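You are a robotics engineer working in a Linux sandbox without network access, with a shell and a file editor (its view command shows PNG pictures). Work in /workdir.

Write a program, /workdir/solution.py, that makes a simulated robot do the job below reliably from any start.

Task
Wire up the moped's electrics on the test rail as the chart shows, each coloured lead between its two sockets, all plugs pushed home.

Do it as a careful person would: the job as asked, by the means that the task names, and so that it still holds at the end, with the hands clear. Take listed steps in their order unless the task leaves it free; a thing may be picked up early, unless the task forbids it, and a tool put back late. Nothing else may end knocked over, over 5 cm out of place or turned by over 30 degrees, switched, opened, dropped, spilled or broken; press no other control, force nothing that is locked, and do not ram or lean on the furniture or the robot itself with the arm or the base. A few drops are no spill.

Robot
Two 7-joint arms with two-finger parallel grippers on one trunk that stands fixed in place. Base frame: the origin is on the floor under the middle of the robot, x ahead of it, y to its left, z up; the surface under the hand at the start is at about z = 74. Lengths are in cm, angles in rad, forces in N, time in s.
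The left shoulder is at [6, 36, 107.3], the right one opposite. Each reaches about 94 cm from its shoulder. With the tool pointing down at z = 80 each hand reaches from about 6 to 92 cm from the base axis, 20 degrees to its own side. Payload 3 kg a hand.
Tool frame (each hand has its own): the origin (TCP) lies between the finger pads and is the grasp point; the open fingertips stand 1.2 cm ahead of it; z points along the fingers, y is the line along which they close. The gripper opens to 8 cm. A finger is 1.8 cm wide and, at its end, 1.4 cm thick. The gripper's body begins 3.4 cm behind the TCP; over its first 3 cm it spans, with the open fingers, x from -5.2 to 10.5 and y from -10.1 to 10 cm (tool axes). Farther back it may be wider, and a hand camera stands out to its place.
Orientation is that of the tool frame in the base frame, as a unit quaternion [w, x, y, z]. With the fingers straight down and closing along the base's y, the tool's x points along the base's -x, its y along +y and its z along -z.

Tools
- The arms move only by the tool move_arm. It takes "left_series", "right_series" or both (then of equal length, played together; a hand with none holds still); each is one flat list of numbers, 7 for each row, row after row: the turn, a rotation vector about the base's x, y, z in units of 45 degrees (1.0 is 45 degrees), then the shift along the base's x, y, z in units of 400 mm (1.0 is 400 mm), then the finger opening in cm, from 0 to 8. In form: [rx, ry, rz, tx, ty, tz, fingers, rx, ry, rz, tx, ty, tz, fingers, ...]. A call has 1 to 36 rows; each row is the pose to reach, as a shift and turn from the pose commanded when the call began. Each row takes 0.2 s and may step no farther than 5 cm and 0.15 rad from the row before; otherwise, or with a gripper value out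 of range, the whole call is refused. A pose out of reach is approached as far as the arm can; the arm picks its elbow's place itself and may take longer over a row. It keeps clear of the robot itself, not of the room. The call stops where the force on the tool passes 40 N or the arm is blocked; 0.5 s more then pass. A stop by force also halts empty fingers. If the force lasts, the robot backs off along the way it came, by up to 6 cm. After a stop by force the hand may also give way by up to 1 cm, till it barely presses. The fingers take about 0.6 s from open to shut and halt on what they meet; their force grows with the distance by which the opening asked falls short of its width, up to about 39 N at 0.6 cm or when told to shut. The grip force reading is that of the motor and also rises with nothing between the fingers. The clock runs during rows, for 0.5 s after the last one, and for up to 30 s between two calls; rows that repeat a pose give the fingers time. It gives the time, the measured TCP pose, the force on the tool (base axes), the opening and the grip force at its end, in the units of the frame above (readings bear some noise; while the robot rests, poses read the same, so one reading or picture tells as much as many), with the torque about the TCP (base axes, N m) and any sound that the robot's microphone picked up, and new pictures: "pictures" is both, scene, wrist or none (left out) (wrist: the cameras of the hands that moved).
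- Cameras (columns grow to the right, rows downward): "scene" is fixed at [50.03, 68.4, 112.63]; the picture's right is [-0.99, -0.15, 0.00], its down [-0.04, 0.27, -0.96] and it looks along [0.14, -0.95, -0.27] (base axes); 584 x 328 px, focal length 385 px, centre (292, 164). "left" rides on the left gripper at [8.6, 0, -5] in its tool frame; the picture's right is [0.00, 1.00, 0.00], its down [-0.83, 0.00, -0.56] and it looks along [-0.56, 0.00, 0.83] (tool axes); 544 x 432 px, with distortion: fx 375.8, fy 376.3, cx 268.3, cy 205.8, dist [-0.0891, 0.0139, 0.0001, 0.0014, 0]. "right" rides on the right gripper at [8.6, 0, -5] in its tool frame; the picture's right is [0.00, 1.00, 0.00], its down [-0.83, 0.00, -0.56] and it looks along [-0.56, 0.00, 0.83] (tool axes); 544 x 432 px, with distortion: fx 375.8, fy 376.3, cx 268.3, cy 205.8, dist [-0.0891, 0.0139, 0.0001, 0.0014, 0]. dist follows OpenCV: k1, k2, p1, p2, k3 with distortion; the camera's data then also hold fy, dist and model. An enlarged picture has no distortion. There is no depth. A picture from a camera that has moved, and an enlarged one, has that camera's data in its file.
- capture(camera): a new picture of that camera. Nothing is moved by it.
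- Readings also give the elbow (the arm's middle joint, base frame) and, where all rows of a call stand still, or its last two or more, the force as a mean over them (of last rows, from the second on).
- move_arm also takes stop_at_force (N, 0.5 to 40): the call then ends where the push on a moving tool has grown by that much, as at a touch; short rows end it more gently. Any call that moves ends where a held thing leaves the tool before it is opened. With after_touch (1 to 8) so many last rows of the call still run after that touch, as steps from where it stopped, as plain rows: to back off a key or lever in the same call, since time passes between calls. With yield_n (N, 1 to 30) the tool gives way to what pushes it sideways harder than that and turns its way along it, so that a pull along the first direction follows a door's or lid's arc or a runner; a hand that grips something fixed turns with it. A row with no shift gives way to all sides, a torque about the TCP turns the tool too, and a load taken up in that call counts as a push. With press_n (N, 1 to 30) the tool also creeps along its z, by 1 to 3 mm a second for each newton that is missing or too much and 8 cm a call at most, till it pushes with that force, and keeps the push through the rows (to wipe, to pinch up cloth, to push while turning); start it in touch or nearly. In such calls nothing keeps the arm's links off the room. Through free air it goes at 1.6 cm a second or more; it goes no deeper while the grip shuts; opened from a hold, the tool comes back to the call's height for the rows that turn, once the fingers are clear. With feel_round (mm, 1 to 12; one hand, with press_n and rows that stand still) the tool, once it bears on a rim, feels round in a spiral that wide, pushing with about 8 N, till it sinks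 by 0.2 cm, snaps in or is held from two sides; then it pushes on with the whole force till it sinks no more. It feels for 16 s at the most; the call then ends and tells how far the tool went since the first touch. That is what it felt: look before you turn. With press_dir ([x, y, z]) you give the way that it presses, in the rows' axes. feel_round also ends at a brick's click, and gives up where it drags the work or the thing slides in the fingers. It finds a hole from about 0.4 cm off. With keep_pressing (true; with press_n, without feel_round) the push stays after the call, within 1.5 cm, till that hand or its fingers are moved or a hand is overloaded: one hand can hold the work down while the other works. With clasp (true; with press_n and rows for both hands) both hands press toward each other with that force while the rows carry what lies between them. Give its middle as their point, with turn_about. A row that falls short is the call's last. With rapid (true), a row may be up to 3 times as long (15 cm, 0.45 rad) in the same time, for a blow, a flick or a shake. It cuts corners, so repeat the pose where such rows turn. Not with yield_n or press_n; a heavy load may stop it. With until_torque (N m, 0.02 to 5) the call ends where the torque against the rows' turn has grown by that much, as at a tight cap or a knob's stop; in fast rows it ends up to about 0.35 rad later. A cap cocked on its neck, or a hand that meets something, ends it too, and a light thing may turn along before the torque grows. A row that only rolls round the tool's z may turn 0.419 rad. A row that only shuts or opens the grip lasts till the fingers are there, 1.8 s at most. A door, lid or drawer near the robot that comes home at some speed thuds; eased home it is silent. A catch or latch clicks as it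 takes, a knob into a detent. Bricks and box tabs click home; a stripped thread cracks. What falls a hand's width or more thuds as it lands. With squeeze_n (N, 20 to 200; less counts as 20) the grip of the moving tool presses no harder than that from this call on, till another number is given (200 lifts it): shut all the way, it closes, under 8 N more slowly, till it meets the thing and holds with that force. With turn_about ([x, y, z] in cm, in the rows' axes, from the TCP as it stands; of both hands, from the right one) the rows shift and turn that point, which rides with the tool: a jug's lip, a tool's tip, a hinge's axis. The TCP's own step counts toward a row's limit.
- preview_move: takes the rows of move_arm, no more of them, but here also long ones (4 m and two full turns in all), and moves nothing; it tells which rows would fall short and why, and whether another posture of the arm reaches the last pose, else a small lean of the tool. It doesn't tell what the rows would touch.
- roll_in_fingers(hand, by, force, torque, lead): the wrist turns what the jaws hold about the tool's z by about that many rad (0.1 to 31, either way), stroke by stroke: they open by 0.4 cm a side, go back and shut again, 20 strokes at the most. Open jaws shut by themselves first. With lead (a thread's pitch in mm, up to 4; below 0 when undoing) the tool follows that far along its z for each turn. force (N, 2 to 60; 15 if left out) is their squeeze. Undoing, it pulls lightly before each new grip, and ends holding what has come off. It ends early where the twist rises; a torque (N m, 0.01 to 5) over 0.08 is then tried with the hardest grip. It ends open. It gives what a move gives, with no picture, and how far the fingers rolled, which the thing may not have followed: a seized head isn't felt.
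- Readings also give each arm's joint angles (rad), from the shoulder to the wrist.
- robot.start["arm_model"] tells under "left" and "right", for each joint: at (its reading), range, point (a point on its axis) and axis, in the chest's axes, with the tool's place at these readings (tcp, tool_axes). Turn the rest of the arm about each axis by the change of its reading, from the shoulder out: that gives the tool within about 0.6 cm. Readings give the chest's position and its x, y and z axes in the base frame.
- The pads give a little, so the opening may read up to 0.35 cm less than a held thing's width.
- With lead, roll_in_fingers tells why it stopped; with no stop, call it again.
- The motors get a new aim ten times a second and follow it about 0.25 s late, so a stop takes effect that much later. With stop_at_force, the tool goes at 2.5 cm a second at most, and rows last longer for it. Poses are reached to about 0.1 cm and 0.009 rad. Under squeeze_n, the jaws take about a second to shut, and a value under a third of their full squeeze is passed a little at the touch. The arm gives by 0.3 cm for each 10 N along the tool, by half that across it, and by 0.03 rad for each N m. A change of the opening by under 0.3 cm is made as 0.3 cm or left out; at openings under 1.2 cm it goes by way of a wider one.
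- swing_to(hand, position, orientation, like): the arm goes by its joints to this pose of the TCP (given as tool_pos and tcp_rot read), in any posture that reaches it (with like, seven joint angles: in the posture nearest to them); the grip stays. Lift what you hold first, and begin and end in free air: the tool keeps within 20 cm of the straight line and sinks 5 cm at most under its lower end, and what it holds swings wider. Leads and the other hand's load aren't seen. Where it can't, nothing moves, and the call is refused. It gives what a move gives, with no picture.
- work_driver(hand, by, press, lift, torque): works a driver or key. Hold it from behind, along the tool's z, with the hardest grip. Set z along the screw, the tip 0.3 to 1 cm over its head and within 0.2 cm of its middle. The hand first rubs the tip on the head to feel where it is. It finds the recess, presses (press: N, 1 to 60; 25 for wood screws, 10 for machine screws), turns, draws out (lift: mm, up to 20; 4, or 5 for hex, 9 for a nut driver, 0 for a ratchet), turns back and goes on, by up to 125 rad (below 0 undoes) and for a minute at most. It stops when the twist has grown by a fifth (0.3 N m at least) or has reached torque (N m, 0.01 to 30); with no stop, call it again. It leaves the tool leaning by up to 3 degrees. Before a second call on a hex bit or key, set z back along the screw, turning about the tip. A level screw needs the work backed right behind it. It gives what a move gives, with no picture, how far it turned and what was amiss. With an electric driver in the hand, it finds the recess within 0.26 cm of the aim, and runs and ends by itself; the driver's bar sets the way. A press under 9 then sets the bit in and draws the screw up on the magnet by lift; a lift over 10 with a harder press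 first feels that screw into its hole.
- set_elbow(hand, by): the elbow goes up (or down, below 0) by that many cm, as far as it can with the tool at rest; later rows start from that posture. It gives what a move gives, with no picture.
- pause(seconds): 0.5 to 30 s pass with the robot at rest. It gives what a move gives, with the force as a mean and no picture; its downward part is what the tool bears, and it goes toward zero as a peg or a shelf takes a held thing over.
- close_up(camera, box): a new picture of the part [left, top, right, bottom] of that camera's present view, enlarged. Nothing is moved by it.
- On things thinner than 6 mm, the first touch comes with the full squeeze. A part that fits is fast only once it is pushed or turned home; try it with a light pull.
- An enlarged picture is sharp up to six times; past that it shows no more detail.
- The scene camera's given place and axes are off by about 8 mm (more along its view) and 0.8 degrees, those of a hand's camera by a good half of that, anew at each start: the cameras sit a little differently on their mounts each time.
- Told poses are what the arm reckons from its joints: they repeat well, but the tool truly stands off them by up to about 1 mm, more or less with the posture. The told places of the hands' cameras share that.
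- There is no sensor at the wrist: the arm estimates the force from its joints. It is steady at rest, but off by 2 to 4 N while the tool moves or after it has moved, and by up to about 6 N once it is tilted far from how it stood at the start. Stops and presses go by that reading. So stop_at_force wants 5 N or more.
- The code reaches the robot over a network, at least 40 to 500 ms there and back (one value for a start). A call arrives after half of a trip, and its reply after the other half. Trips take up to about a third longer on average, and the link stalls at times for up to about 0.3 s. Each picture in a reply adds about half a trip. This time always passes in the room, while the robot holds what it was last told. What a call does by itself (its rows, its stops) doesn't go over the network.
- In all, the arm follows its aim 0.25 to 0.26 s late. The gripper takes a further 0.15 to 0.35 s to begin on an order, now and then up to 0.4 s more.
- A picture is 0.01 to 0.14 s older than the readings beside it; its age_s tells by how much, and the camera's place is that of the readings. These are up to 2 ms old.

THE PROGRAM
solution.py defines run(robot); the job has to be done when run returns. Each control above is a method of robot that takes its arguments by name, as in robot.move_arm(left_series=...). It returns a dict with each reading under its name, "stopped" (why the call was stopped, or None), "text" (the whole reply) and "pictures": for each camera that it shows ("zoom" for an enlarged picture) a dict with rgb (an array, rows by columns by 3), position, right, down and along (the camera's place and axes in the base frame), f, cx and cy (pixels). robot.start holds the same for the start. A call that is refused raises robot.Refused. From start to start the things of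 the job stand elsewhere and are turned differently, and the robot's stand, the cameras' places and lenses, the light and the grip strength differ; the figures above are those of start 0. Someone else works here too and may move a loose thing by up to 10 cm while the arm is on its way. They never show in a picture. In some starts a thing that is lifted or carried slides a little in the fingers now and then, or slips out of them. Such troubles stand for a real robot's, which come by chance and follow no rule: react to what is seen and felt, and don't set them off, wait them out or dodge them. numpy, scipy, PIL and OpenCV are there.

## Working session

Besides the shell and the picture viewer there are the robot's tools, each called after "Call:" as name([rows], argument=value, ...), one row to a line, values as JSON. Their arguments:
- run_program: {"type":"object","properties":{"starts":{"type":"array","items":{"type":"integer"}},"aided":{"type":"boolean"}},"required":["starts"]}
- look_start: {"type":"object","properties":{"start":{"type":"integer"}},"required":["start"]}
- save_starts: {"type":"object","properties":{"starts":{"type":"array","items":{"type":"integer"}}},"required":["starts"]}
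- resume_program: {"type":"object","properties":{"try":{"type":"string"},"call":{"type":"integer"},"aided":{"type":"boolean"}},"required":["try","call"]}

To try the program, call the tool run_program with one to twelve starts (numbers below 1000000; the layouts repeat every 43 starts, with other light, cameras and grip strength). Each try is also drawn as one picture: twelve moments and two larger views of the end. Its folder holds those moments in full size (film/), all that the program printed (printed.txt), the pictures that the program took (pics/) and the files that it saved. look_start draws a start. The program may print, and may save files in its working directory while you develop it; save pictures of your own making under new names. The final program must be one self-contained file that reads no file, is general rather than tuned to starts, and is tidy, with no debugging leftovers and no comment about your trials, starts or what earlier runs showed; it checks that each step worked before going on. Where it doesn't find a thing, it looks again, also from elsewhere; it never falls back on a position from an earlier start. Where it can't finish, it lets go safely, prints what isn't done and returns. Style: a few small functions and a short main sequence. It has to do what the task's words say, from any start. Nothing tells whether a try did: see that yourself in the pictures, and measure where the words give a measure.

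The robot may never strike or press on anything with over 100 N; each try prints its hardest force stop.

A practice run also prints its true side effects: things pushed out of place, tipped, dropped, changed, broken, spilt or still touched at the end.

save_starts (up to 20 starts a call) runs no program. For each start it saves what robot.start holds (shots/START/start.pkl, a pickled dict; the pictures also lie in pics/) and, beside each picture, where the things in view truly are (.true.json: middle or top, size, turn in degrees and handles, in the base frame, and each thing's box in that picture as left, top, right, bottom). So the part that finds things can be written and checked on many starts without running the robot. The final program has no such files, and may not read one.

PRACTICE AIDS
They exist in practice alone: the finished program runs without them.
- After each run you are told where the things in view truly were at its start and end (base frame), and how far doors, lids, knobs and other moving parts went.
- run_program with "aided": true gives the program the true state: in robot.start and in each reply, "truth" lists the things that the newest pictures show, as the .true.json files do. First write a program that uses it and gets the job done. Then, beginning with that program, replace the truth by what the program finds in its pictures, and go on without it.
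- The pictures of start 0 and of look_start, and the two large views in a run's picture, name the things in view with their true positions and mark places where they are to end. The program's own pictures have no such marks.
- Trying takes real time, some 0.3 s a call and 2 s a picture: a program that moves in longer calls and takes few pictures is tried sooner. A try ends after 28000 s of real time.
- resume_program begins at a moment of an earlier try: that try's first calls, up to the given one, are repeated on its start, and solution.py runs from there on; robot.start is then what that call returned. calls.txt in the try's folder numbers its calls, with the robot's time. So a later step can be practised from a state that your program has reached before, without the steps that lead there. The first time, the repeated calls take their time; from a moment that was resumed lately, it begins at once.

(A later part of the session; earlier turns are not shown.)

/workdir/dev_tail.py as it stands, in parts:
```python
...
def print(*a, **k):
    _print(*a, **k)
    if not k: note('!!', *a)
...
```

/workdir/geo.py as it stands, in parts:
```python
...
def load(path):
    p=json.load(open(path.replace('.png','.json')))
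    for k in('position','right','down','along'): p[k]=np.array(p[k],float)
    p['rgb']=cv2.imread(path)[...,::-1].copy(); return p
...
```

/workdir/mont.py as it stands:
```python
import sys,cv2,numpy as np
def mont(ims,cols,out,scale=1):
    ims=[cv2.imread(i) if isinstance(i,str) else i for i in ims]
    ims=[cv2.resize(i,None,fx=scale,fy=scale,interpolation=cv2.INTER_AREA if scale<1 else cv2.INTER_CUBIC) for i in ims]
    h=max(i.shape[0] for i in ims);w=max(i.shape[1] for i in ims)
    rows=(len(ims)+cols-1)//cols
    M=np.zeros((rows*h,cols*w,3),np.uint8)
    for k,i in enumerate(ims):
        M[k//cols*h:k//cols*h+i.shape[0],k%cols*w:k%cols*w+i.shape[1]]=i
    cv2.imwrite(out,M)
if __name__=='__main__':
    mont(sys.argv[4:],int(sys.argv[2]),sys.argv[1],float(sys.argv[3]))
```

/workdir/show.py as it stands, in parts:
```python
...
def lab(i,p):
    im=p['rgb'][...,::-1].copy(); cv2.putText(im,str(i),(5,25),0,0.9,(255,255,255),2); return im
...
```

```bash
cd /workdir && cat src/50_bench.py src/60_steps.py src/70_main.py; cat dev_tail.py
```

```text
# ---------------------------------------------------------------- the leads on the bench

CELL = 0.15


def grown(mask, by):
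    size = 2 * round(by / CELL) + 1
    return cv2.dilate(mask.astype(np.uint8), cv2.getStructuringElement(cv2.MORPH_ELLIPSE, (size, size))) > 0


def pieces(mask):
    return cv2.connectedComponents(mask.astype(np.uint8))[0] - 1


def without_specks(mask):
    _, labels, stats, _ = cv2.connectedComponentsWithStats(mask.astype(np.uint8))
    return mask & (stats[:, cv2.CC_STAT_AREA] * CELL ** 2 > 1.1)[labels]


class Bench:
    """A plan of the leads in front of the rail; each cell is taken from the picture that sees it most from above."""

    def __init__(self, views, rail, filled):
        self.views, self.rail, self.filled = views, rail, filled
        self.shares = [colour_shares(view, rail) for view in views]
        self.out, self.left = np.mgrid[47.5:0.3:-CELL, -42:42:CELL]
        self.points = rail.place(self.out[..., None], self.left[..., None], TABLE_Z + 0.4)
        pixels = [view.pixels(self.points).astype(np.float32) for view in views]
        slants = np.array([np.where(view.shows(self.points, 8) & (at[..., 1] < FINGER_ROW),
                                    apart(self.points, view.eye), np.inf) for view, at in zip(views, pixels)])
        self.source = slants.argmin(0)
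        self.plans = {colour: np.choose(self.source, [cv2.remap(shares[colour], at, None, cv2.INTER_LINEAR)
                                                      for shares, at in zip(self.shares, pixels)])
                      * np.isfinite(slants.min(0)) for colour in WIRING}
        self.masks = {colour: without_specks(plan > 0.25) for colour, plan in self.plans.items()}

    def cells(self, points):
        rows = np.round((self.out[0, 0] - self.rail.out(points)) / CELL).astype(int)
        columns = np.round((self.rail.left(points) - self.left[0, 0]) / CELL).astype(int)
        return np.clip(rows, 0, self.out.shape[0] - 1), np.clip(columns, 0, self.out.shape[1] - 1)

    def free_sockets(self, colour):
        return [socket for socket in WIRING[colour] if socket not in self.filled]

    def others(self, colour):
        """Where the other leads are. Those in sockets hang above the bench, so they get a margin."""
        return np.any([grown(mask, 0 if len(self.free_sockets(other)) == 2 else 0.8)
                       for other, mask in self.masks.items() if other != colour], 0)

    def guesses(self, colour):
        """Rough poses of whatever has a plug's shape."""
        x, y = np.mgrid[-24:25, -24:25] * CELL
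        yaws, scores = np.radians(np.arange(-180, 180, 12)), []
        for yaw in yaws:
            along, across = x * np.cos(yaw) + y * np.sin(yaw), np.abs(y * np.cos(yaw) - x * np.sin(yaw))
            areas = [(0.8, (np.abs(along) < 1.2) & (across < 0.55)),
                     (0.2, (np.abs(along + 2.3) < 0.5) & (across < 0.2)),
                     (-0.5, (np.abs(along) < 1.2) & (np.abs(across - 1.15) < 0.2)),
                     (-0.3, (np.abs(along - 2.4) < 0.4) & (across < 0.5))]
            kernel = sum(weight * area / area.sum() for weight, area in areas)
            scores.append(cv2.filter2D(self.plans[colour], -1, kernel, borderType=cv2.BORDER_CONSTANT))
        best, way = np.max(scores, 0), np.argmax(scores, 0)
        for socket in set(WIRING[colour]) & self.filled:
            best[apart(self.points, self.rail.sockets[socket]) < 2.8] = 0
        while best.max() > 0.4:
            cell = np.unravel_index(best.argmax(), best.shape)
            yield Plug(colour, at_height(self.points[cell], LYING_Z), self.rail.yaw + yaws[way[cell]])
            best[apart(self.points, self.points[cell]) < 1.3] = 0

    def plugs(self, colour):
        """The lead's loose plugs, from left to right."""
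        fits, kept = [], []
        for _, guess in zip(range(4), self.guesses(colour)):
            source = self.source[self.cells(guess.centre)]
            fits += [fit_lying_plug(self.views[source], self.shares[source], Plug(colour, guess.centre, yaw))
                     for yaw in (guess.yaw, guess.yaw + np.pi)]
        for plug in sorted(fits, key=lambda plug: -plug.match):
            if plug.match > 0.5 and all(apart(plug.centre, other.centre) > 1.2 for other in kept):
                kept.append(plug)
        return sorted(kept[:len(self.free_sockets(colour))], key=lambda plug: -self.rail.left(plug.centre))

    def fingers_fit(self, colour, others, point, yaw, opening):
        """Whether the open fingers can come down round this point with nothing but its own lead between them."""
        along, across = np.mgrid[-1.7:1.7:0.1, -1:1.01:0.04].reshape(2, -1, 1)
        across = across * (opening / 2 + FINGER_THICKNESS + 0.2)
        cells = self.cells(point + along * heading(yaw) + across * heading(yaw + np.pi / 2))
        own = self.masks[colour][cells] & (np.abs(across[:, 0]) > opening / 2 + 0.1)
        return np.sum(others[cells] | own) < 4

    def in_lane(self, colour, other):
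        """Whether the lead lies where the other one will hang when it is plugged in."""
        high, low = self.rail.left(self.rail.sockets[WIRING[other]])
        lane = (self.out < LOOP_DEPTH + 1.5) & (self.left > low - 2) & (self.left < high + 2)
        return np.sum(self.masks[colour] & lane) * CELL ** 2 > 0.6

    def lies_on(self, colour, other):
        """Whether the lead crosses over the other one, which then shows in pieces."""
        under = self.masks[other]
        return pieces(under | grown(self.masks[colour] & grown(under, 0.8), 0.6) & grown(under, 0.8)) < pieces(under)

    def trace(self, colour, start):
        """The length of cable from this point to each cell of the lead."""
        mask = self.masks[colour]
        way = (grown(mask, 0.3) | grown(mask, 1.2) & self.others(colour)).astype(np.uint8)
        lengths, reached = np.full(mask.shape, np.inf), (apart(self.points, start) < 0.8).astype(np.uint8)
        for count in range(int(LEAD_LENGTH / CELL)):
            shape = cv2.MORPH_CROSS if count % 2 else cv2.MORPH_RECT
            reached = cv2.dilate(reached, cv2.getStructuringElement(shape, (3, 3))) & way
            lengths[(reached > 0) & mask & np.isinf(lengths)] = 0.8 + count * CELL
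        return lengths

    def cable_at(self, colour, point):
        """The middle and the heading of the stretch of cable round this point, or None if it is no plain stretch."""
        near = self.points[self.masks[colour] & (apart(self.points, point) < 1.4)]
        if len(near) < 12:
            return None
        spreads, axes = np.linalg.eigh(np.cov(near[:, :2].T))
        if spreads[0] > 0.27 ** 2 or spreads[1] < 0.6 ** 2:
            return None
        return near.mean(0), wrap(2 * (np.arctan2(axes[1, 1], axes[0, 1]) - self.rail.yaw)) / 2 + self.rail.yaw

    def far_end(self, colour):
        """The end of the lead that lies farthest along it from the rail, for when no plug can be made out."""
        points = self.points[self.masks[colour]]
        if not len(points):
            raise Trouble(f"the {colour} lead was not seen")
        anchors = [self.rail.sockets[socket] for socket in WIRING[colour] if socket in self.filled]
        start = points[(apart(points, anchors[0]) if anchors else self.rail.out(points)).argmin()]
        return points[np.nan_to_num(self.trace(colour, start)[self.masks[colour]], posinf=0).argmax()]

    def free_spot(self, colour, end, trail):
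        """Where to put the point of a lead that is trail cm from its end, so that this end comes to lie in the open."""
        spots = self.points[(self.out < 43.5) & (self.out > 12) & (np.abs(self.left) < 30)][::47]
        spots = spots[apart(spots[:, None], SHOULDERS).min(1) > LEAST_REACH]
        for socket in set(WIRING[colour]) & self.filled:
            strain = apart(spots, self.rail.sockets[socket]) - (LEAD_LENGTH - 10 - trail)
            spots = spots[strain <= max(strain.min(), 0)]
        ends = spots + (end - spots) * np.minimum(trail / np.maximum(apart(spots, end), 0.1), 1)[:, None]
        crowd = cv2.GaussianBlur(self.others(colour).astype(np.float32), (0, 0), 2.5 / CELL)
        on_way = crowd[self.cells(np.linspace(np.broadcast_to(end, spots.shape), spots, 20))].mean(0)
        aside = np.abs(self.rail.left(ends) - self.rail.left(self.rail.sockets[WIRING[colour]]).mean())
        costs = 150 * crowd[self.cells(ends)] + (0.15 + 8 * on_way) * apart(spots, end) + 0.15 * aside \
            - np.minimum(self.rail.out(ends), LOOP_DEPTH + 7)
        return spots[costs.argmin()]


def look_over(arms, filled, attempt):
    """Maps the bench, each hand its own half, from places that differ a little from one attempt to the next."""
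    rail, shift, views = arms[0].rail, 2.5 * np.sin(2.2 * attempt), []
    for arm in sorted(arms, key=lambda arm: -arm.position[0]):
        for out in (11, 26):
            views.append(arm.look_at(rail.place(out, 15 * arm.sign + shift, TABLE_Z), 43, rail.yaw, np.radians(-18)))
    return Bench(views, rail, filled)


# ---------------------------------------------------------------- taking, towing and plugging in

def yaw_with_room(rail, point, yaw, tilt, leeway):
    """The heading nearest to yaw at which a hand at this point clears the rail and the plugs in it, or None."""
    for change in np.radians(np.arange(0, leeway + 1, 3)):
        trial = yaw - change * np.sign(wrap(yaw - rail.yaw))
        corners = point + hand_turn(trial, tilt).apply(HAND_CORNERS)
        if np.all(rail.out(corners) > np.where(corners[:, 2] < SOCKET_Z + 0.4, 3.6, 0.7)):
            return trial
    return None


def plan_grip(bench, plug):
    """The hand's heading and opening for this plug, or None if it cannot be taken cleanly."""
    point = at_height(plug.at(-GRIP_BACK), GRIP_Z)
    yaw = yaw_with_room(bench.rail, point, plug.yaw, TILT, 21)
    if yaw is None:
        return None
    opening = OPENING + 2 * abs(np.sin(plug.yaw - yaw))
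    return (yaw, opening) if bench.fingers_fit(plug.colour, bench.others(plug.colour), point, yaw, opening) else None


def plan_pinch(bench, colour, end, wanted):
    """A free place on the cable about wanted cm from this end: its point, the hand's heading and that length."""
    lengths, others = bench.trace(colour, end), bench.others(colour)
    usable = (lengths > 3.5) & (lengths < wanted + 14) & (np.abs(bench.left) < 38)
    points, lengths = bench.points[usable][::5], lengths[usable][::5]
    for index in np.argsort(np.abs(lengths - wanted)):
        stretch = bench.cable_at(colour, points[index])
        if stretch is not None:
            point = at_height(stretch[0], PINCH_Z)
            yaw = yaw_with_room(bench.rail, point, stretch[1], 0, 36)
            if yaw is not None and bench.fingers_fit(colour, others, point, yaw, OPENING):
                return point, yaw, lengths[index]
    raise Trouble(f"no free place to take the {colour} lead by")


def close_on(arm, point, turn, least, most):
    """Comes down to the point and shuts the fingers on something of a width between least and most."""
    arm.travel(point + 4 * UP, turn)
    arm.move(point, step=0.6, stop_at_force=8)
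    if arm.position[2] > point[2] + 0.25:
        raise Trouble("the fingers came down on something")
    arm.move(opening=0)
    if not least < arm.width < most:
        raise Trouble(f"the fingers shut to {arm.width:.2f} cm, which is not what they came for")


def lift(arm):
    """Lifts what the hand holds over the other leads; if it is caught, it is put back."""
    low = arm.aim
    if not arm.move(at_height(low, CARRY_Z), step=2, stop_at_force=12):
        arm.move(low + 0.3 * UP, step=1, stop_at_force=12)
        raise Trouble("the lead was caught or slipped away as it was lifted")


def set_down(arm, spot, z):
    """Lays what the hand holds on the bench at this spot, or as near to it as it gets, and lets go."""
    arm.move(at_height(spot, CARRY_Z), step=2, stop_at_force=12)
    arm.move(at_height(arm.aim, z + 0.4), step=1, stop_at_force=8)
    arm.let_go()


def tow(arms, bench, colour, attempt):
    """Takes a lead by its cable and draws it to free ground: a loose one by its middle, else by its free end."""
    rail, loose = bench.rail, len(bench.free_sockets(colour)) == 2
    end = min([plug.centre for plug in bench.plugs(colour)] or [bench.far_end(colour)], key=rail.out)
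    wanted = (LEAD_LENGTH / 2, LEAD_LENGTH / 2, 6, 13) if loose else (5, 5, 9, 13)
    point, yaw, trail = plan_pinch(bench, colour, end, wanted[attempt % 4])
    spot, turn = bench.free_spot(colour, end, trail), hand_turn(yaw, 0)
    arm = arm_for(arms, [(point, turn), (at_height(spot, PINCH_Z), turn)]) or arm_for(arms, [(point, turn)])
    if arm is None:
        raise Trouble(f"neither hand reaches the {colour} lead")
    arm.travel(at_height(point, SAFE_Z), turn, OPENING)
    arm.travel(point + 7 * UP)
    stretch = Bench([arm.look()], arm.rail, bench.filled).cable_at(colour, point)
    if stretch is None:
        raise Trouble(f"the {colour} lead is not where it was")
    close_on(arm, at_height(stretch[0], PINCH_Z), turn, 0.08, 0.7)
    away = at_height(point - end, 0) / apart(point, end)
    away -= max(away @ rail.inward, 0) * rail.inward
    arm.travel(arm.aim + np.clip(43 - rail.out(point), 0, 4) * away + 2 * UP, stop_at_force=12)
    if not loose:
        lift(arm)
    set_down(arm, spot, PINCH_Z)


def home_pose(rail, socket):
    """Where the TCP is when a plug that sits as it was taken is home in this socket."""
    position = rail.sockets[socket] - (BODY_HALF + GRIP_BACK) * rail.inward + (GRIP_Z - LYING_Z) * UP
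    return position, hand_turn(rail.yaw, TILT)


def pick(arm, plug, yaw, opening):
    """Has a last look at the plug from close by, takes it and lifts it."""
    turn = hand_turn(yaw, TILT)
    above = at_height(plug.at(-GRIP_BACK), GRIP_Z) - turn.apply([0, 0, 7])
    arm.travel(at_height(above, SAFE_Z), turn, opening)
    arm.travel(above)
    view = arm.look()
    near = fit_lying_plug(view, colour_shares(view, arm.rail), plug)
    if near.match < 0.55 or apart(near.centre, plug.centre) > 0.9 or abs(wrap(near.yaw - plug.yaw)) > 0.35:
        raise Trouble(f"the {plug.colour} plug is not where it was")
    close_on(arm, at_height(near.centre - GRIP_BACK * heading(yaw), GRIP_Z), turn, 0.95, 1.36)
    lift(arm)


def carry(arm, socket):
    """Brings the held plug over the other leads to the front of its socket."""
    rail, (home, turn) = arm.rail, home_pose(arm.rail, socket)
    arm.travel(rail.place(np.clip(rail.out(arm.aim), 12, 20), rail.left(home), CARRY_Z), turn, step=2)
    arm.travel(at_height(home - 2.6 * rail.inward, CARRY_Z), step=2)


def insert(arm, colour, socket):
    """Sights the held plug against the socket, lines it up and pushes it in."""
    rail, (nominal, turn) = arm.rail, home_pose(arm.rail, socket)
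    for _ in range(2):
        arm.travel(nominal - 2.6 * rail.inward - 1.4 * UP, turn, step=1.5)
        view = arm.look(FINGER_BOX)
        expected = Plug(colour, arm.position + GRIP_BACK * rail.inward - (GRIP_Z - LYING_Z) * UP, rail.yaw)
        plug, hole = find_held_plug(view, rail, expected), find_hole(view, rail, socket, np.arange(-125, -54, 7))
        if plug.match < 0.7 or not -9 < np.degrees(plug.pitch) < 6 or plug.centre[2] < expected.centre[2] - 0.5:
            raise Trouble(f"the {colour} plug sits badly in the fingers")
        level = Rotation.from_rotvec(plug.pitch * rail.leftward)
        home = hole - level.apply(plug.at(BODY_HALF) - arm.position)
        arm.travel(home - (PIN_LENGTH + 0.5) * rail.inward, level * turn, step=1)
        arm.move(home, step=0.3, stop_at_force=12)
        snapped = arm.snapped | arm.press(rail.inward)
        if snapped or (home - arm.position) @ rail.inward < 0.5:
            return
        arm.move(home - 2.6 * rail.inward, step=0.6)
    raise Trouble(f"the {colour} plug did not go into {SOCKETS[socket]}")


def release(arm):
    """Lets go of a plug in its socket and draws back along the fingers."""
    arm.move(opening=OPENING)
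    arm.travel(arm.aim - arm.aim_turn.apply([0, 0, 6]), stop_at_force=14)


def make_sure(arm, socket, filled):
    """Looks whether the plug is home; if it stands out, pushes on its shoulder with the fingers shut behind it."""
    rail, colour = arm.rail, next(colour for colour in WIRING if socket in WIRING[colour])
    for pushes in range(3):
        view = arm.look_at(rail.sockets[socket] - BODY_HALF * rail.inward, 18, rail.yaw, 0, MIDDLE_BOX)
        gap = find_gap(view, rail, colour, socket)
        if gap is None:
            filled.discard(socket)
            raise Trouble(f"the {colour} plug is not in {SOCKETS[socket]}")
        if gap < 0.12:
            return
        if pushes < 2:
            behind = rail.sockets[socket] - (2 * BODY_HALF + gap + 1.5) * rail.inward + 0.4 * UP
            close_on(arm, behind, hand_turn(rail.yaw, TILT), 0.08, 1.36)
            arm.press(rail.inward)
            release(arm)
    raise Trouble(f"the {colour} plug in {SOCKETS[socket]} is not home")


def plug_in(arms, bench, plug, socket):
    """Takes this plug to its socket; tells whether it could be taken as it lies."""
    grip, (home, turn) = plan_grip(bench, plug), home_pose(bench.rail, socket)
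    arm = grip and arm_for(arms, [(at_height(plug.centre, z), hand_turn(grip[0], TILT)) for z in (SAFE_Z, GRIP_Z)]
                           + [(home + 1.5 * bench.rail.inward, turn)])
    if arm is None:
        return False
    pick(arm, plug, *grip)
    try:
        carry(arm, socket)
        insert(arm, plug.colour, socket)
    except Trouble:
        if arm.width > 0.1 and arm.move(at_height(arm.aim, CARRY_Z), stop_at_force=12):
            set_down(arm, bench.free_spot(plug.colour, arm.position, 0), GRIP_Z)
        raise
    bench.filled.add(socket)
    release(arm)
    make_sure(arm, socket, bench.filled)
    return True


# ---------------------------------------------------------------- the job

def next_lead(bench, tows, setbacks):
    """The lead to go on with, and whether it is only to be towed out of the way."""
    loose = [colour for colour in WIRING if len(bench.free_sockets(colour)) == 2]
    begun = [colour for colour in WIRING if len(bench.free_sockets(colour)) == 1]

    def on_top(colour):
        return [other for other in loose if other != colour and not tows[other] and bench.lies_on(other, colour)]

    def in_way(colour):
        return [other for other in loose if other != colour and tows[other] < 3 and bench.in_lane(other, colour)] \
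            + on_top(colour) if colour in loose else []

    colour = min(begun + loose, key=lambda colour: (setbacks[colour] // 5, len(in_way(colour))))
    if in_way(colour):
        blocker = min(in_way(colour), key=lambda other: len(on_top(other)))
        return (on_top(blocker) or [blocker])[0], True
    trapped = any(bench.in_lane(colour, other) and bench.lies_on(other, colour) for other in WIRING if other not in loose)
    return colour, colour in loose and trapped and tows[colour] < 3


def next_plug(bench, colour, towed):
    """The plug to put in next, with its socket. Of two, the one ahead goes first, so that the other stays uncovered."""
    plugs, sockets = bench.plugs(colour), bench.free_sockets(colour)
    if len(plugs) < (1 if towed else len(sockets)):
        return None
    way = bench.rail.left(bench.rail.sockets[sockets]).mean() - np.mean([bench.rail.left(plug.centre) for plug in plugs])
    return (plugs[0], sockets[0]) if way > 0 else (plugs[-1], sockets[-1])


def take_step(arms, bench, tows, setbacks):
    """Puts one plug in. If its lead is in the way, lies badly or has failed twice running, tows that instead."""
    colour, tow_only = next_lead(bench, tows, setbacks)
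    setbacks[colour] += 1
    choice = None if tow_only or setbacks[colour] % 3 == 0 else next_plug(bench, colour, tows[colour])
    if choice and plug_in(arms, bench, *choice):
        setbacks[colour] = 0
        return
    tows[colour] += 1
    tow(arms, bench, colour, tows[colour] - 1)
    setbacks[colour] -= tow_only


def check_all(arms, filled, home):
    """Makes sure of every plug once more, and notes the sockets whose plugs are home."""
    home.clear()
    for arm, other, sockets in [(arms[0], arms[1], range(5)), (arms[1], arms[0], range(5, 10))]:
        other.park()
        for socket in filled.intersection(sockets):
            with going_on(arms):
                make_sure(arm, socket, filled)
                home.add(socket)


@contextmanager
def going_on(arms):
    """After a setback the hands let go and rise, and the work goes on."""
    try:
        yield
    except (Trouble, arms[0].robot.Refused) as trouble:
        print("Setback:", trouble)
        for arm in arms:
            arm.let_go()


def wire_up(arms, home):
    filled, tows, setbacks = set(), Counter(), Counter()
    for step in range(MOST_STEPS):
        with going_on(arms):
            if len(filled) < len(SOCKETS):
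                take_step(arms, look_over(arms, filled, step), tows, setbacks)
        with going_on(arms):
            if len(filled) == len(SOCKETS) or step == MOST_STEPS - 1:
                check_all(arms, filled, home)
        if len(home) == len(SOCKETS):
            return


def run(robot):
    left, right = arms = [Arm(robot, "left"), Arm(robot, "right")]
    home = set()
    with going_on(arms):
        right.park()
        rail = find_rail(left)
        survey(left, rail)
        left.park()
        survey(right, rail)
        wire_up(arms, home)
    for arm in arms:
        with going_on(arms):
            arm.park()
    missing = [name for socket, name in enumerate(SOCKETS) if socket not in home]
    print("Not done: no plug was seen home in " + ", ".join(missing) if missing else "All ten plugs are home.")


# ---- development logging (not part of the final program)
import pickle, functools, time
np.set_printoptions(precision=2, suppress=True, linewidth=200)
_LOG = []
_CLOCK = [0]
def note(*a): print(f"[{len(_LOG)} {_CLOCK[0]:.0f}s]", *a, file=open('notes.txt', 'a'))
class Logged:
    def __init__(s, robot): s._r = robot; _LOG.append(('start', {}, robot.start))
    def __getattr__(s, n):
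        a = getattr(s._r, n)
        if n in ('start', 'Refused'): return a
        def f(**k):
            r = a(**k); _LOG.append((n, k, r)); _CLOCK[0] = r.get('clock') or _CLOCK[0]
            if r.get('stopped') and 'stop_at_force' not in k: note('   STOP', r['stopped'][:110])
            if n == 'preview_move' and 'fall short' in r['text']: note('   preview', list(k)[0][:5], r['text'][:160].replace('\n', ' '))
            return r
        return f
def _s(v):
    if isinstance(v, Plug): return f"{v.colour}({v.centre[0]:.1f},{v.centre[1]:.1f},{np.degrees(v.yaw):.0f}d,p{np.degrees(v.pitch):.1f},m{v.match:.2f})"
    if isinstance(v, Arm): return v.side
    if isinstance(v, (tuple, list)): return '(' + ' '.join(_s(x) for x in v if not isinstance(x, (Bench, View, Rail, Counter, Rotation))) + ')'
    if isinstance(v, float): return f"{v:.2f}"
    return str(v)
def _trace(name, extra=None, args=True):
    g = globals()[name]
    def f(*a):
        try: r = g(*a)
        except Trouble as e: raise
        note(name, _s(a) if args else '', '->', _s(r), extra(a, r) if extra else ''); return r
    globals()[name] = f
_BENCH = []
def _cam(v): return [k['camera'] for n, k, r in _LOG[-12:] if n == 'capture' and any(p is v.picture for p in r['pictures'].values())]
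_lo = look_over
def look_over(arm, filled, attempt):
    b = _lo(arm, filled, attempt); _BENCH.append((len(_LOG), [(v.picture, [a.mount for a in arm if a.side in _cam(v)][0]) for v in b.views], 0, b.rail.middle, b.rail.yaw, set(filled))); note('--- step', attempt, sorted(filled)); return b
for _n in ('next_lead', 'next_plug', 'plan_grip', 'plan_pinch'): _trace(_n, args=False)
_trace('close_on', lambda a, r: f"w {a[0].width} dz {a[0].position[2] - a[1][2]:.2f}", False)
_trace('find_held_plug', lambda a, r: r.centre - a[2].centre, False)
_trace('set_down')
_trace('find_gap', lambda a, r: a[3], False)
_trace('insert', lambda a, r: f"{a[0].position - home_pose(a[0].rail, a[2])[0]} F{a[0].force}")
_press = Arm.press
def _p(s, d):
    x, sn = s.position[0], s.snapped; r = _press(s, d); note('press', f"moved {s.position[0] - x:.2f} snap {sn},{r}"); return r
Arm.press = _p
_print = print
def print(*a, **k):
    _print(*a, **k)
    if not k: note('!!', *a)
_run = run
def run(robot):
    try: _run(Logged(robot))
    finally:
        note('end cpu', round(time.process_time())); pickle.dump(_LOG, open('log.pkl', 'wb')); pickle.dump(_BENCH, open('bench.pkl', 'wb'))
```

```bash
cd /workdir && cat lg.py sm.py show.py ed.py bv.py; ls runs | tail -20
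```

```text
import sys,pickle,numpy as np
np.set_printoptions(precision=2,suppress=True,linewidth=200)
for spec in sys.argv[1:]:
    run,a,b=spec.split(':'); L=pickle.load(open(f'runs/{run}/log.pkl','rb'))
    for i in range(int(a),int(b)+1):
        n,k,r=L[i]
        if n!='move_arm': print(i,n, r['text'][:200].replace('\n',' ') if n=='preview_move' else ''); continue
        s='left' if 'left_series' in k else 'right'; ser=np.array(k[s+'_series'])
        print(i,s[0],len(ser)//7,'d',ser[-4:-1]*40,'o%.1f'%ser[-1],{x:y for x,y in k.items() if x in('stop_at_force','press_n')} or '','->',np.array(r[s+'_tool_pos']),'F',np.array(r[s+'_force']),'w',r[s+'_grip_width'],r[s+'_grip_force'],'STOP' if r['stopped'] else '','snap' if 'snap' in r['text'] else '', np.array(r[s+'_joint angles']).round(1) if len(sys.argv[0]) and __import__('os').environ.get('J') else '')
import sys,re,glob
for pat in sys.argv[1:]:
  for d in sorted(glob.glob(f'runs/{pat}*')):
    out=[];step=-1
    for l in open(d+'/notes.txt'):
        l=l.strip(); b=l.split('] ',1)[1]
        if b.startswith('--- step'): step+=1; out.append(f'|{step}')
        elif b.startswith('next_lead'): m=re.search(r'\((\w+) (\S+)\)',b); out.append(m[1][0].upper()+('!' if 'True' in m[2] else ''))
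        elif b.startswith('next_plug'):
            m=re.search(r',(-?\d+)d,.*m(\S+)\) (\d)',b); out.append(f'{m[3]}@{m[1]}'+(f' m{m[2]}' if float(m[2])<0.75 else '') if m else 'noplug')
        elif b.startswith('plan_grip') and 'None' in b: out.append('unclear')
        elif b.startswith('plan_pinch'): out.append('tow'+str(round(float(b.split()[-1][:-1]))))
        elif b.startswith('find_held'):
            m=re.search(r'p(\S+),m(\S+)\) \[(.*)\]',b); v=[float(x) for x in m[3].split()]
            if abs(float(m[1]))>2.5 or float(m[2])<0.8 or abs(v[2])>0.17 or abs(v[0])>0.45: out.append(f'held(p{m[1]} m{m[2]} x{v[0]} z{v[2]})')
        elif b.startswith('press') and 'True' not in b: out.append('NOSNAP')
        elif b.startswith('find_gap'):
            g=b.split()[2]
            if g=='None' or abs(float(g))>0.08: out.append(f'gap{b.split()[3]}={g}')
        elif b.startswith('!!'): out.append('<'+l.split()[0][1:]+' '+b[3:].replace('Setback: ','')[:100]+'>')
        elif 'STOP' in b: out.append('STOP:'+re.sub(r'.*hand\): ','',b)[:52])
        elif 'preview' in b: out.append('noreach')
        elif b.startswith('end'): out.append(l)
    print(d[5:],' '.join(out))
import pickle,sys,cv2
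from mont import mont
def pics(run):
    L=pickle.load(open(f'runs/{run}/log.pkl','rb'))
    return [(i,n,k,list(r['pictures'].values())[0]) for i,(n,k,r) in enumerate(L) if n in('capture','close_up')]
def lab(i,p):
    im=p['rgb'][...,::-1].copy(); cv2.putText(im,str(i),(5,25),0,0.9,(255,255,255),2); return im
if __name__=='__main__':
    ims=[]
    for spec in sys.argv[3:]:
        run,a,b=spec.split(':'); ims+=[lab(i,p) for i,n,k,p in pics(run) if int(a)<=i<=int(b)]
    mont(ims,int(sys.argv[1]),'tmp/a.png',float(sys.argv[2])); print(len(ims))
def sub(f,a,b):
    s=open('/workdir/src/'+f).read(); assert s.count(a)==1,(s.count(a),a); open('/workdir/src/'+f,'w').write(s.replace(a,b))
def cut(f,a,b,new):
    s=open('/workdir/src/'+f).read(); i=s.index(a); j=s.index(b,i+1) if b else len(s); open('/workdir/src/'+f,'w').write(s[:i]+new+s[j:])
"""bv.py cols scale run[:steps]... : plan pictures of the benches of a run"""
import sys,pickle,time
from prog import *
from mont import mont
COL=dict(blue=(255,120,40),green=(0,220,0),red=(0,0,255),yellow=(0,220,255),white=(255,255,255))
def photo(b):
    im=np.choose(b.source[...,None],[cv2.remap(v.rgb,v.pixels(b.points).astype(np.float32),None,cv2.INTER_LINEAR) for v in b.views])[...,::-1]
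    return np.clip(im*(95/np.median(im[...,1])),0,255).astype(np.uint8)
def draw(b,text='',masks=False):
    im=np.ascontiguousarray(photo(b))
    if masks:
        im//=3
        for c in COL: im[b.masks[c]]=COL[c]
    im=np.ascontiguousarray(np.r_[im,np.zeros((10,im.shape[1],3),np.uint8)])
    for k in range(10):
        c=[c for c in WIRING if k in WIRING[c]][0]; cv2.circle(im,(int(b.cells(b.rail.sockets[k])[1]),im.shape[0]-5),4,COL[c],-1 if k in b.filled else 1)
    im=np.ascontiguousarray(im[::-1,::-1]); cv2.putText(im,text,(3,im.shape[0]-6),0,0.7,(255,255,255),2); im[:,-2:]=0
    return im
def benches(run):
    return [(i,Bench([View(*p) for p in P],Rail(mid,yaw),f)) for i,P,m,mid,yaw,f in pickle.load(open(f'runs/{run}/bench.pkl','rb'))]
if __name__=='__main__':
    ims=[]
    for spec in sys.argv[3:]:
        run,*r=spec.split(':'); B=pickle.load(open(f'runs/{run}/bench.pkl','rb'))
        for n,(i,P,m,mid,yaw,f) in list(enumerate(B))[slice(*[int(x) for x in r[:2]]) if r else slice(None)]:
            ims.append(draw(Bench([View(*p) for p in P],Rail(mid,yaw),f),f'{run[9:]}/{n}',len(r)>2))
    mont(ims,int(sys.argv[1]),'tmp/a.png',float(sys.argv[2])); print(len(ims))
005_start0
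006_start0
007_start0
008_start0
008_start11
008_start16
008_start26
008_start41
008_start5
009_start0
009_start11
010_start0
010_start11
010_start4
011_start11
011_start4
012_start0
012_start11
012_start2
012_start20
```

```bash
cd /workdir && python3 lg.py 012_start0:232:256; python3 lg.py 012_start2:285:306
```

```text
232 preview_move every row is in reach
233 r 7 d [ 20.03  -6.55 -15.95] o2.4  -> [ 63.15 -30.66  92.02] F [-0.2 -0.9 -0.5] w 2.38 0.1   
234 r 3 d [  0.03  -0.01 -10.07] o2.4  -> [ 63.17 -30.63  81.97] F [-1.7 -2.  -0.3] w 2.38 0.1   
235 capture 
236 r 1 d [ 2.44  1.26 -2.5 ] o2.4  -> [ 65.62 -29.44  79.46] F [-1.2  0.1  0. ] w 2.38 0.0   
237 r 7 d [ 0.01  0.01 -4.  ] o2.4 {'stop_at_force': 8} -> [ 65.62 -29.36  75.51] F [-1.  -3.2 -0.1] w 2.38 0.1   
238 r 1 d [0. 0. 0.] o0.0  -> [ 65.62 -29.37  75.51] F [-0.9 -3.2 -0.1] w 1.16 39.3   
239 r 4 d [0.   0.   6.55] o0.0 {'stop_at_force': 12} -> [ 65.68 -29.38  81.97] F [-3.8 -1.7 -2.6] w 1.16 39.5   
240 r 7 d [-3.14 11.6   0.  ] o0.0  -> [ 62.52 -17.78  82.03] F [-1.7 -2.2 -1.9] w 1.12 39.3   
241 r 4 d [ 7.59 -0.01 -0.01] o0.0  -> [ 70.13 -17.79  81.98] F [-4.9 -2.9 -1.2] w 1.12 38.5   
242 r 4 d [-0.01 -0.01 -4.59] o0.0  -> [ 70.13 -17.84  77.43] F [-2.1 -4.8 -0.3] w 1.12 39.2   
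243 close_up 
244 r 2 d [0.96 0.01 1.59] o0.0  -> [ 71.02 -17.78  78.98] F [-3.4 -2.4 -2.5] w 1.12 39.0   
245 r 7 d [ 1.82 -0.01  0.01] o0.0 {'stop_at_force': 12} -> [ 72.3  -17.75  78.93] F [-2.8 -0.9 -1.4] w 1.12 39.1 STOP  
246 r 10 d [0. 0. 0.] o0.0 {'press_n': 28} -> [ 72.38 -17.77  78.97] F [-28.8  -2.4   3.8] w 1.12 39.1   
247 r 1 d [-0.6 -0.   0. ] o0.0  -> [ 72.38 -17.77  78.97] F [-11.   -0.6  -0.4] w 1.12 39.1   
248 r 1 d [0. 0. 0.] o2.4  -> [ 72.38 -17.77  78.97] F [-2.6 -0.9 -1.3] w 2.41 0.0   
249 r 2 d [-2.28  0.01  5.55] o2.4 {'stop_at_force': 14} -> [ 70.45 -17.89  84.56] F [-2.9 -1.3 -2.7] w 2.41 0.0   
250 r 3 d [1.27 0.09 3.37] o2.4  -> [ 71.66 -17.79  87.88] F [-0.6 -2.3 -2.2] w 2.41 0.1   
251 close_up 
252 r 3 d [-1.76 -0.01 -5.52] o2.4  -> [ 69.94 -17.75  82.47] F [-2.3 -2.8 -1.3] w 2.41 0.1   
253 r 7 d [-0.   -0.02 -4.03] o2.4 {'stop_at_force': 8} -> [ 69.94 -17.8   78.35] F [-2.5 -1.5  0. ] w 2.41 0.1   
254 r 1 d [0. 0. 0.] o0.0  -> [ 69.95 -17.79  78.37] F [-2.3 -1.8  0.2] w 0.46 39.3   
255 r 10 d [0. 0. 0.] o0.0 {'press_n': 28} -> [ 69.96 -17.76  78.38] F [-26.9  -4.6   6. ] w 0.46 39.2   
256 r 1 d [-0.6 -0.   0. ] o0.0  -> [ 69.95 -17.77  78.38] F [-8.4 -1.   1.5] w 0.46 39.1   
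285 l 6 d [ 13.34  -5.69 -15.97] o2.4  -> [56.65 11.76 92.02] F [ 2.3  2.3 -0.4] w 2.34 0.0   
286 l 3 d [ -0.02  -0.01 -10.07] o2.4  -> [56.59 11.66 82.  ] F [1.5 2.8 0.1] w 2.34 0.2   
287 capture 
288 l 1 d [ 2.43  1.23 -2.51] o2.4  -> [58.93 12.87 79.42] F [1.6 1.8 1. ] w 2.34 0.1   
289 l 7 d [ 0.04  0.02 -3.99] o2.4 {'stop_at_force': 8} -> [59.   12.93 75.46] F [0.9 2.6 0. ] w 2.34 0.1   
290 l 1 d [0. 0. 0.] o0.0  -> [59.   12.92 75.47] F [0.7 1.7 0.8] w 1.17 41.4   
291 l 4 d [0.   0.   6.55] o0.0 {'stop_at_force': 12} -> [58.99 12.99 81.96] F [ 0.2  2.3 -1.2] w 1.17 41.1   
292 l 8 d [ -0.02 -15.51   0.  ] o0.0  -> [59.03 -2.5  81.99] F [ 1.1  2.7 -0.3] w 1.17 41.2   
293 l 6 d [11.02 -0.05  0.  ] o0.0  -> [70.06 -2.57 81.95] F [-0.1  1.8  0.1] w 1.17 41.3   
294 l 4 d [-0.01 -0.01 -4.59] o0.0  -> [69.95 -2.67 77.36] F [ 1.5  3.4 -0.5] w 1.17 40.8   
295 close_up 
296 l 2 d [ 0.85 -0.03  1.33] o0.0  -> [70.89 -2.63 78.68] F [ 0.4  1.7 -1.2] w 1.17 41.0   
297 l 6 d [ 1.79 -0.01  0.01] o0.0 {'stop_at_force': 12} -> [71.52 -2.62 78.73] F [ 1.4  2.8 -0.5] w 1.17 40.8 STOP  
298 l 10 d [0. 0. 0.] o0.0 {'press_n': 28} -> [72.5  -2.62 78.49] F [-25.9  12.6   2. ] w 1.13 41.1   
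299 l 1 d [-0.6  0.   0. ] o0.0  -> [72.5  -2.61 78.49] F [-6.9  5.8 -1.9] w 1.13 41.2   
300 l 1 d [0. 0. 0.] o2.4  -> [72.5  -2.61 78.5 ] F [ 1.4  3.3 -0.7] w 2.34 0.0   
301 l 2 d [-2.06 -0.05  5.64] o2.4 {'stop_at_force': 14} -> [70.7  -2.67 84.35] F [ 3.2  2.4 -2.2] w 2.34 0.1   
302 l 3 d [0.96 0.07 3.57] o2.4  -> [71.71 -2.58 87.99] F [ 1.7  1.4 -1.2] w 2.34 0.1   
303 close_up 
304 l 3 d [-1.88 -0.01 -5.57] o2.4  -> [69.76 -2.7  82.37] F [1.3 1.4 1.1] w 2.34 0.1   
305 l 7 d [ 0.01  0.04 -4.  ] o2.4 {'stop_at_force': 8} -> [69.81 -2.65 78.41] F [0.1 4.3 0. ] w 2.34 0.1   
306 l 1 d [0. 0. 0.] o0.0  -> [69.79 -2.56 78.38] F [-0.2  5.9  1. ] w 0.43 40.8   
```

```bash
cd /workdir && rm -f tmp/a.png && python3 - <<'E'
import pickle,cv2,numpy as np
from mont import mont
from show import lab
ims=[]
for run,idx in [('012_start0',[243,251]),('012_start2',[295,303])]:
    L=pickle.load(open(f'runs/{run}/log.pkl','rb'))
    for i in idx:
        p=list(L[i][2]['pictures'].values())[0]
        im=lab(i,p); print(im.shape)
        ims.append(cv2.resize(im,(720,576)))
mont(ims,2,'tmp/a.png',1.0)
for run,idx in [('012_start0',[245,246,255]),('012_start2',[297,298])]:
    L=pickle.load(open(f'runs/{run}/log.pkl','rb'))
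    for i in idx: print(i,L[i][2]['text'][:900],'\n')
E
```

```text
(435, 544, 3)
(435, 544, 3)
(435, 544, 3)
(435, 544, 3)
245 clock: 426.7
left_tool_pos: [46.1, 45.93, 108.01]
left_tcp_rot: [0.001, 0.0, 1.0, 0.0]
left_force: [-0.9, -0.7, -0.2]
left_torque: [0.05, -0.09, 0.09]
left_grip_width: 2.38
left_grip_force: 0.0
left_joint angles: [-0.597, -0.443, 0.326, 2.478, 0.157, 1.089, -0.374]
left_elbow: [2.09, 30.2, 139.2]
right_tool_pos: [72.3, -17.75, 78.93]
right_tcp_rot: [0.199, -0.001, 0.98, -0.001]
right_force: [-2.8, -0.9, -1.4]
right_torque: [0.18, -0.4, 0.03]
right_grip_width: 1.12
right_grip_force: 39.1
right_joint angles: [0.585, 0.784, -0.284, 1.894, 0.323, 0.122, 0.105]
right_elbow: [30.49, -22.48, 124.1]
right joints allow a turn about the tool's z of: [2.443, -4.712]
chest position: [0.01, -0.0, 107.31]
chest axes: [[1.0, 0.0, 0.0], [0.0, 1.0, 0.0], [0.0, 0.0, 1.0]]
stopped in row 7 (right hand): the force on the tool changed by as much as was asked; the commanded pose now lies on the row's line, as 

246 clock: 429.5
left_tool_pos: [46.0, 45.93, 108.05]
left_tcp_rot: [0.002, 0.0, 1.0, 0.0]
left_force: [0.0, -1.0, -0.8]
left_mean force: [-0.03, -0.95, -0.77]
left_torque: [0.05, 0.0, 0.03]
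left_grip_width: 2.38
left_grip_force: 0.0
left_joint angles: [-0.597, -0.443, 0.326, 2.478, 0.157, 1.089, -0.374]
left_elbow: [2.09, 30.2, 139.2]
right_tool_pos: [72.38, -17.77, 78.97]
right_tcp_rot: [0.194, -0.001, 0.981, -0.001]
right_force: [-28.8, -2.4, 3.8]
right_mean force: [-25.73, -2.17, 3.22]
right_torque: [0.18, -0.05, -0.11]
right_grip_width: 1.12
right_grip_force: 39.1
right_joint angles: [0.583, 0.785, -0.284, 1.883, 0.319, 0.14, 0.105]
right_elbow: [30.58, -22.6, 123.98]
right joints allow a turn about the tool's z of: [2.443, -4.712]
chest position: [-0.06, 0.0, 107.3]
chest axes: [[1.0, 0.0, 0.0007], [0.0, 1.0, 0.0], [-0.0007, 0.0, 1.0]] 

255 clock: 446.3
left_tool_pos: [46.0, 45.93, 108.07]
left_tcp_rot: [0.002, 0.0, 1.0, 0.0]
left_force: [-0.6, 0.2, -0.2]
left_mean force: [-0.59, 0.2, -0.23]
left_torque: [-0.12, -0.14, -0.03]
left_grip_width: 2.38
left_grip_force: 0.1
left_joint angles: [-0.597, -0.443, 0.326, 2.478, 0.157, 1.089, -0.374]
left_elbow: [2.09, 30.2, 139.2]
right_tool_pos: [69.96, -17.76, 78.38]
right_tcp_rot: [0.183, -0.001, 0.983, -0.001]
right_force: [-26.9, -4.6, 6.0]
right_mean force: [-25.93, -4.56, 6.11]
right_torque: [0.17, -0.31, -0.23]
right_grip_width: 0.46
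right_grip_force: 39.2
right_joint angles: [0.592, 0.75, -0.274, 1.962, 0.311, 0.117, 0.115]
right_elbow: [29.92, -22.59, 124.99]
right joints allow a turn about the tool's z of: [2.443, -4.887]
chest position: [-0.05, -0.0, 107.29]
chest axes: [[1.0, 0.0, 0.0007], [0.0, 1.0, 0.0], [-0.0007, 0.0, 1.0]] 

297 clock: 537.6
left_tool_pos: [71.52, -2.62, 78.73]
left_tcp_rot: [0.179, 0.0, 0.984, 0.003]
left_force: [1.4, 2.8, -0.5]
left_torque: [-0.57, 0.1, 0.01]
left_grip_width: 1.17
left_grip_force: 40.8
left_joint angles: [0.239, 0.99, 0.384, 1.438, -0.916, 0.597, 1.143]
left_elbow: [35.0, 25.78, 118.2]
right_tool_pos: [45.99, -46.08, 108.02]
right_tcp_rot: [-0.001, -0.001, 1.0, -0.002]
right_force: [-1.0, 1.3, 1.2]
right_torque: [-0.31, -0.15, 0.0]
right_grip_width: 2.46
right_grip_force: 0.1
right_joint angles: [2.189, 0.527, -2.498, 2.468, 0.335, 1.134, -0.527]
right_elbow: [4.09, -24.8, 137.89]
left joints allow a turn about the tool's z of: [4.887, -1.92]
chest position: [-0.0, -0.01, 107.29]
chest axes: [[1.0, 0.0, 0.0001], [0.0, 1.0, 0.0], [-0.0001, 0.0, 1.0]]
stopped in row 5 (left hand): the force on the tool changed by as much as was asked; the commanded pose now lies on the row's lin 

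298 clock: 540.2
left_tool_pos: [72.5, -2.62, 78.49]
left_tcp_rot: [0.174, -0.002, 0.985, 0.004]
left_force: [-25.9, 12.6, 2.0]
left_mean force: [-21.11, 10.24, 2.52]
left_torque: [-0.53, 0.15, 0.0]
left_grip_width: 1.13
left_grip_force: 41.1
left_joint angles: [0.239, 1.025, 0.389, 1.381, -0.892, 0.621, 1.103]
left_elbow: [35.3, 25.6, 117.2]
right_tool_pos: [45.92, -46.04, 108.03]
right_tcp_rot: [-0.001, -0.001, 1.0, -0.002]
right_force: [-0.4, 0.7, 1.1]
right_mean force: [-0.47, 0.81, 1.1]
right_torque: [-0.24, -0.08, 0.01]
right_grip_width: 2.46
right_grip_force: 0.2
right_joint angles: [2.189, 0.527, -2.498, 2.468, 0.335, 1.134, -0.527]
right_elbow: [4.09, -24.8, 137.89]
left joints allow a turn about the tool's z of: [4.712, -1.92]
chest position: [-0.07, 0.01, 107.29]
chest axes: [[1.0, 0.0, 0.0007], [0.0, 1.0, -0.0002], [-0.0007, 0.0002, 1.0]] 
```

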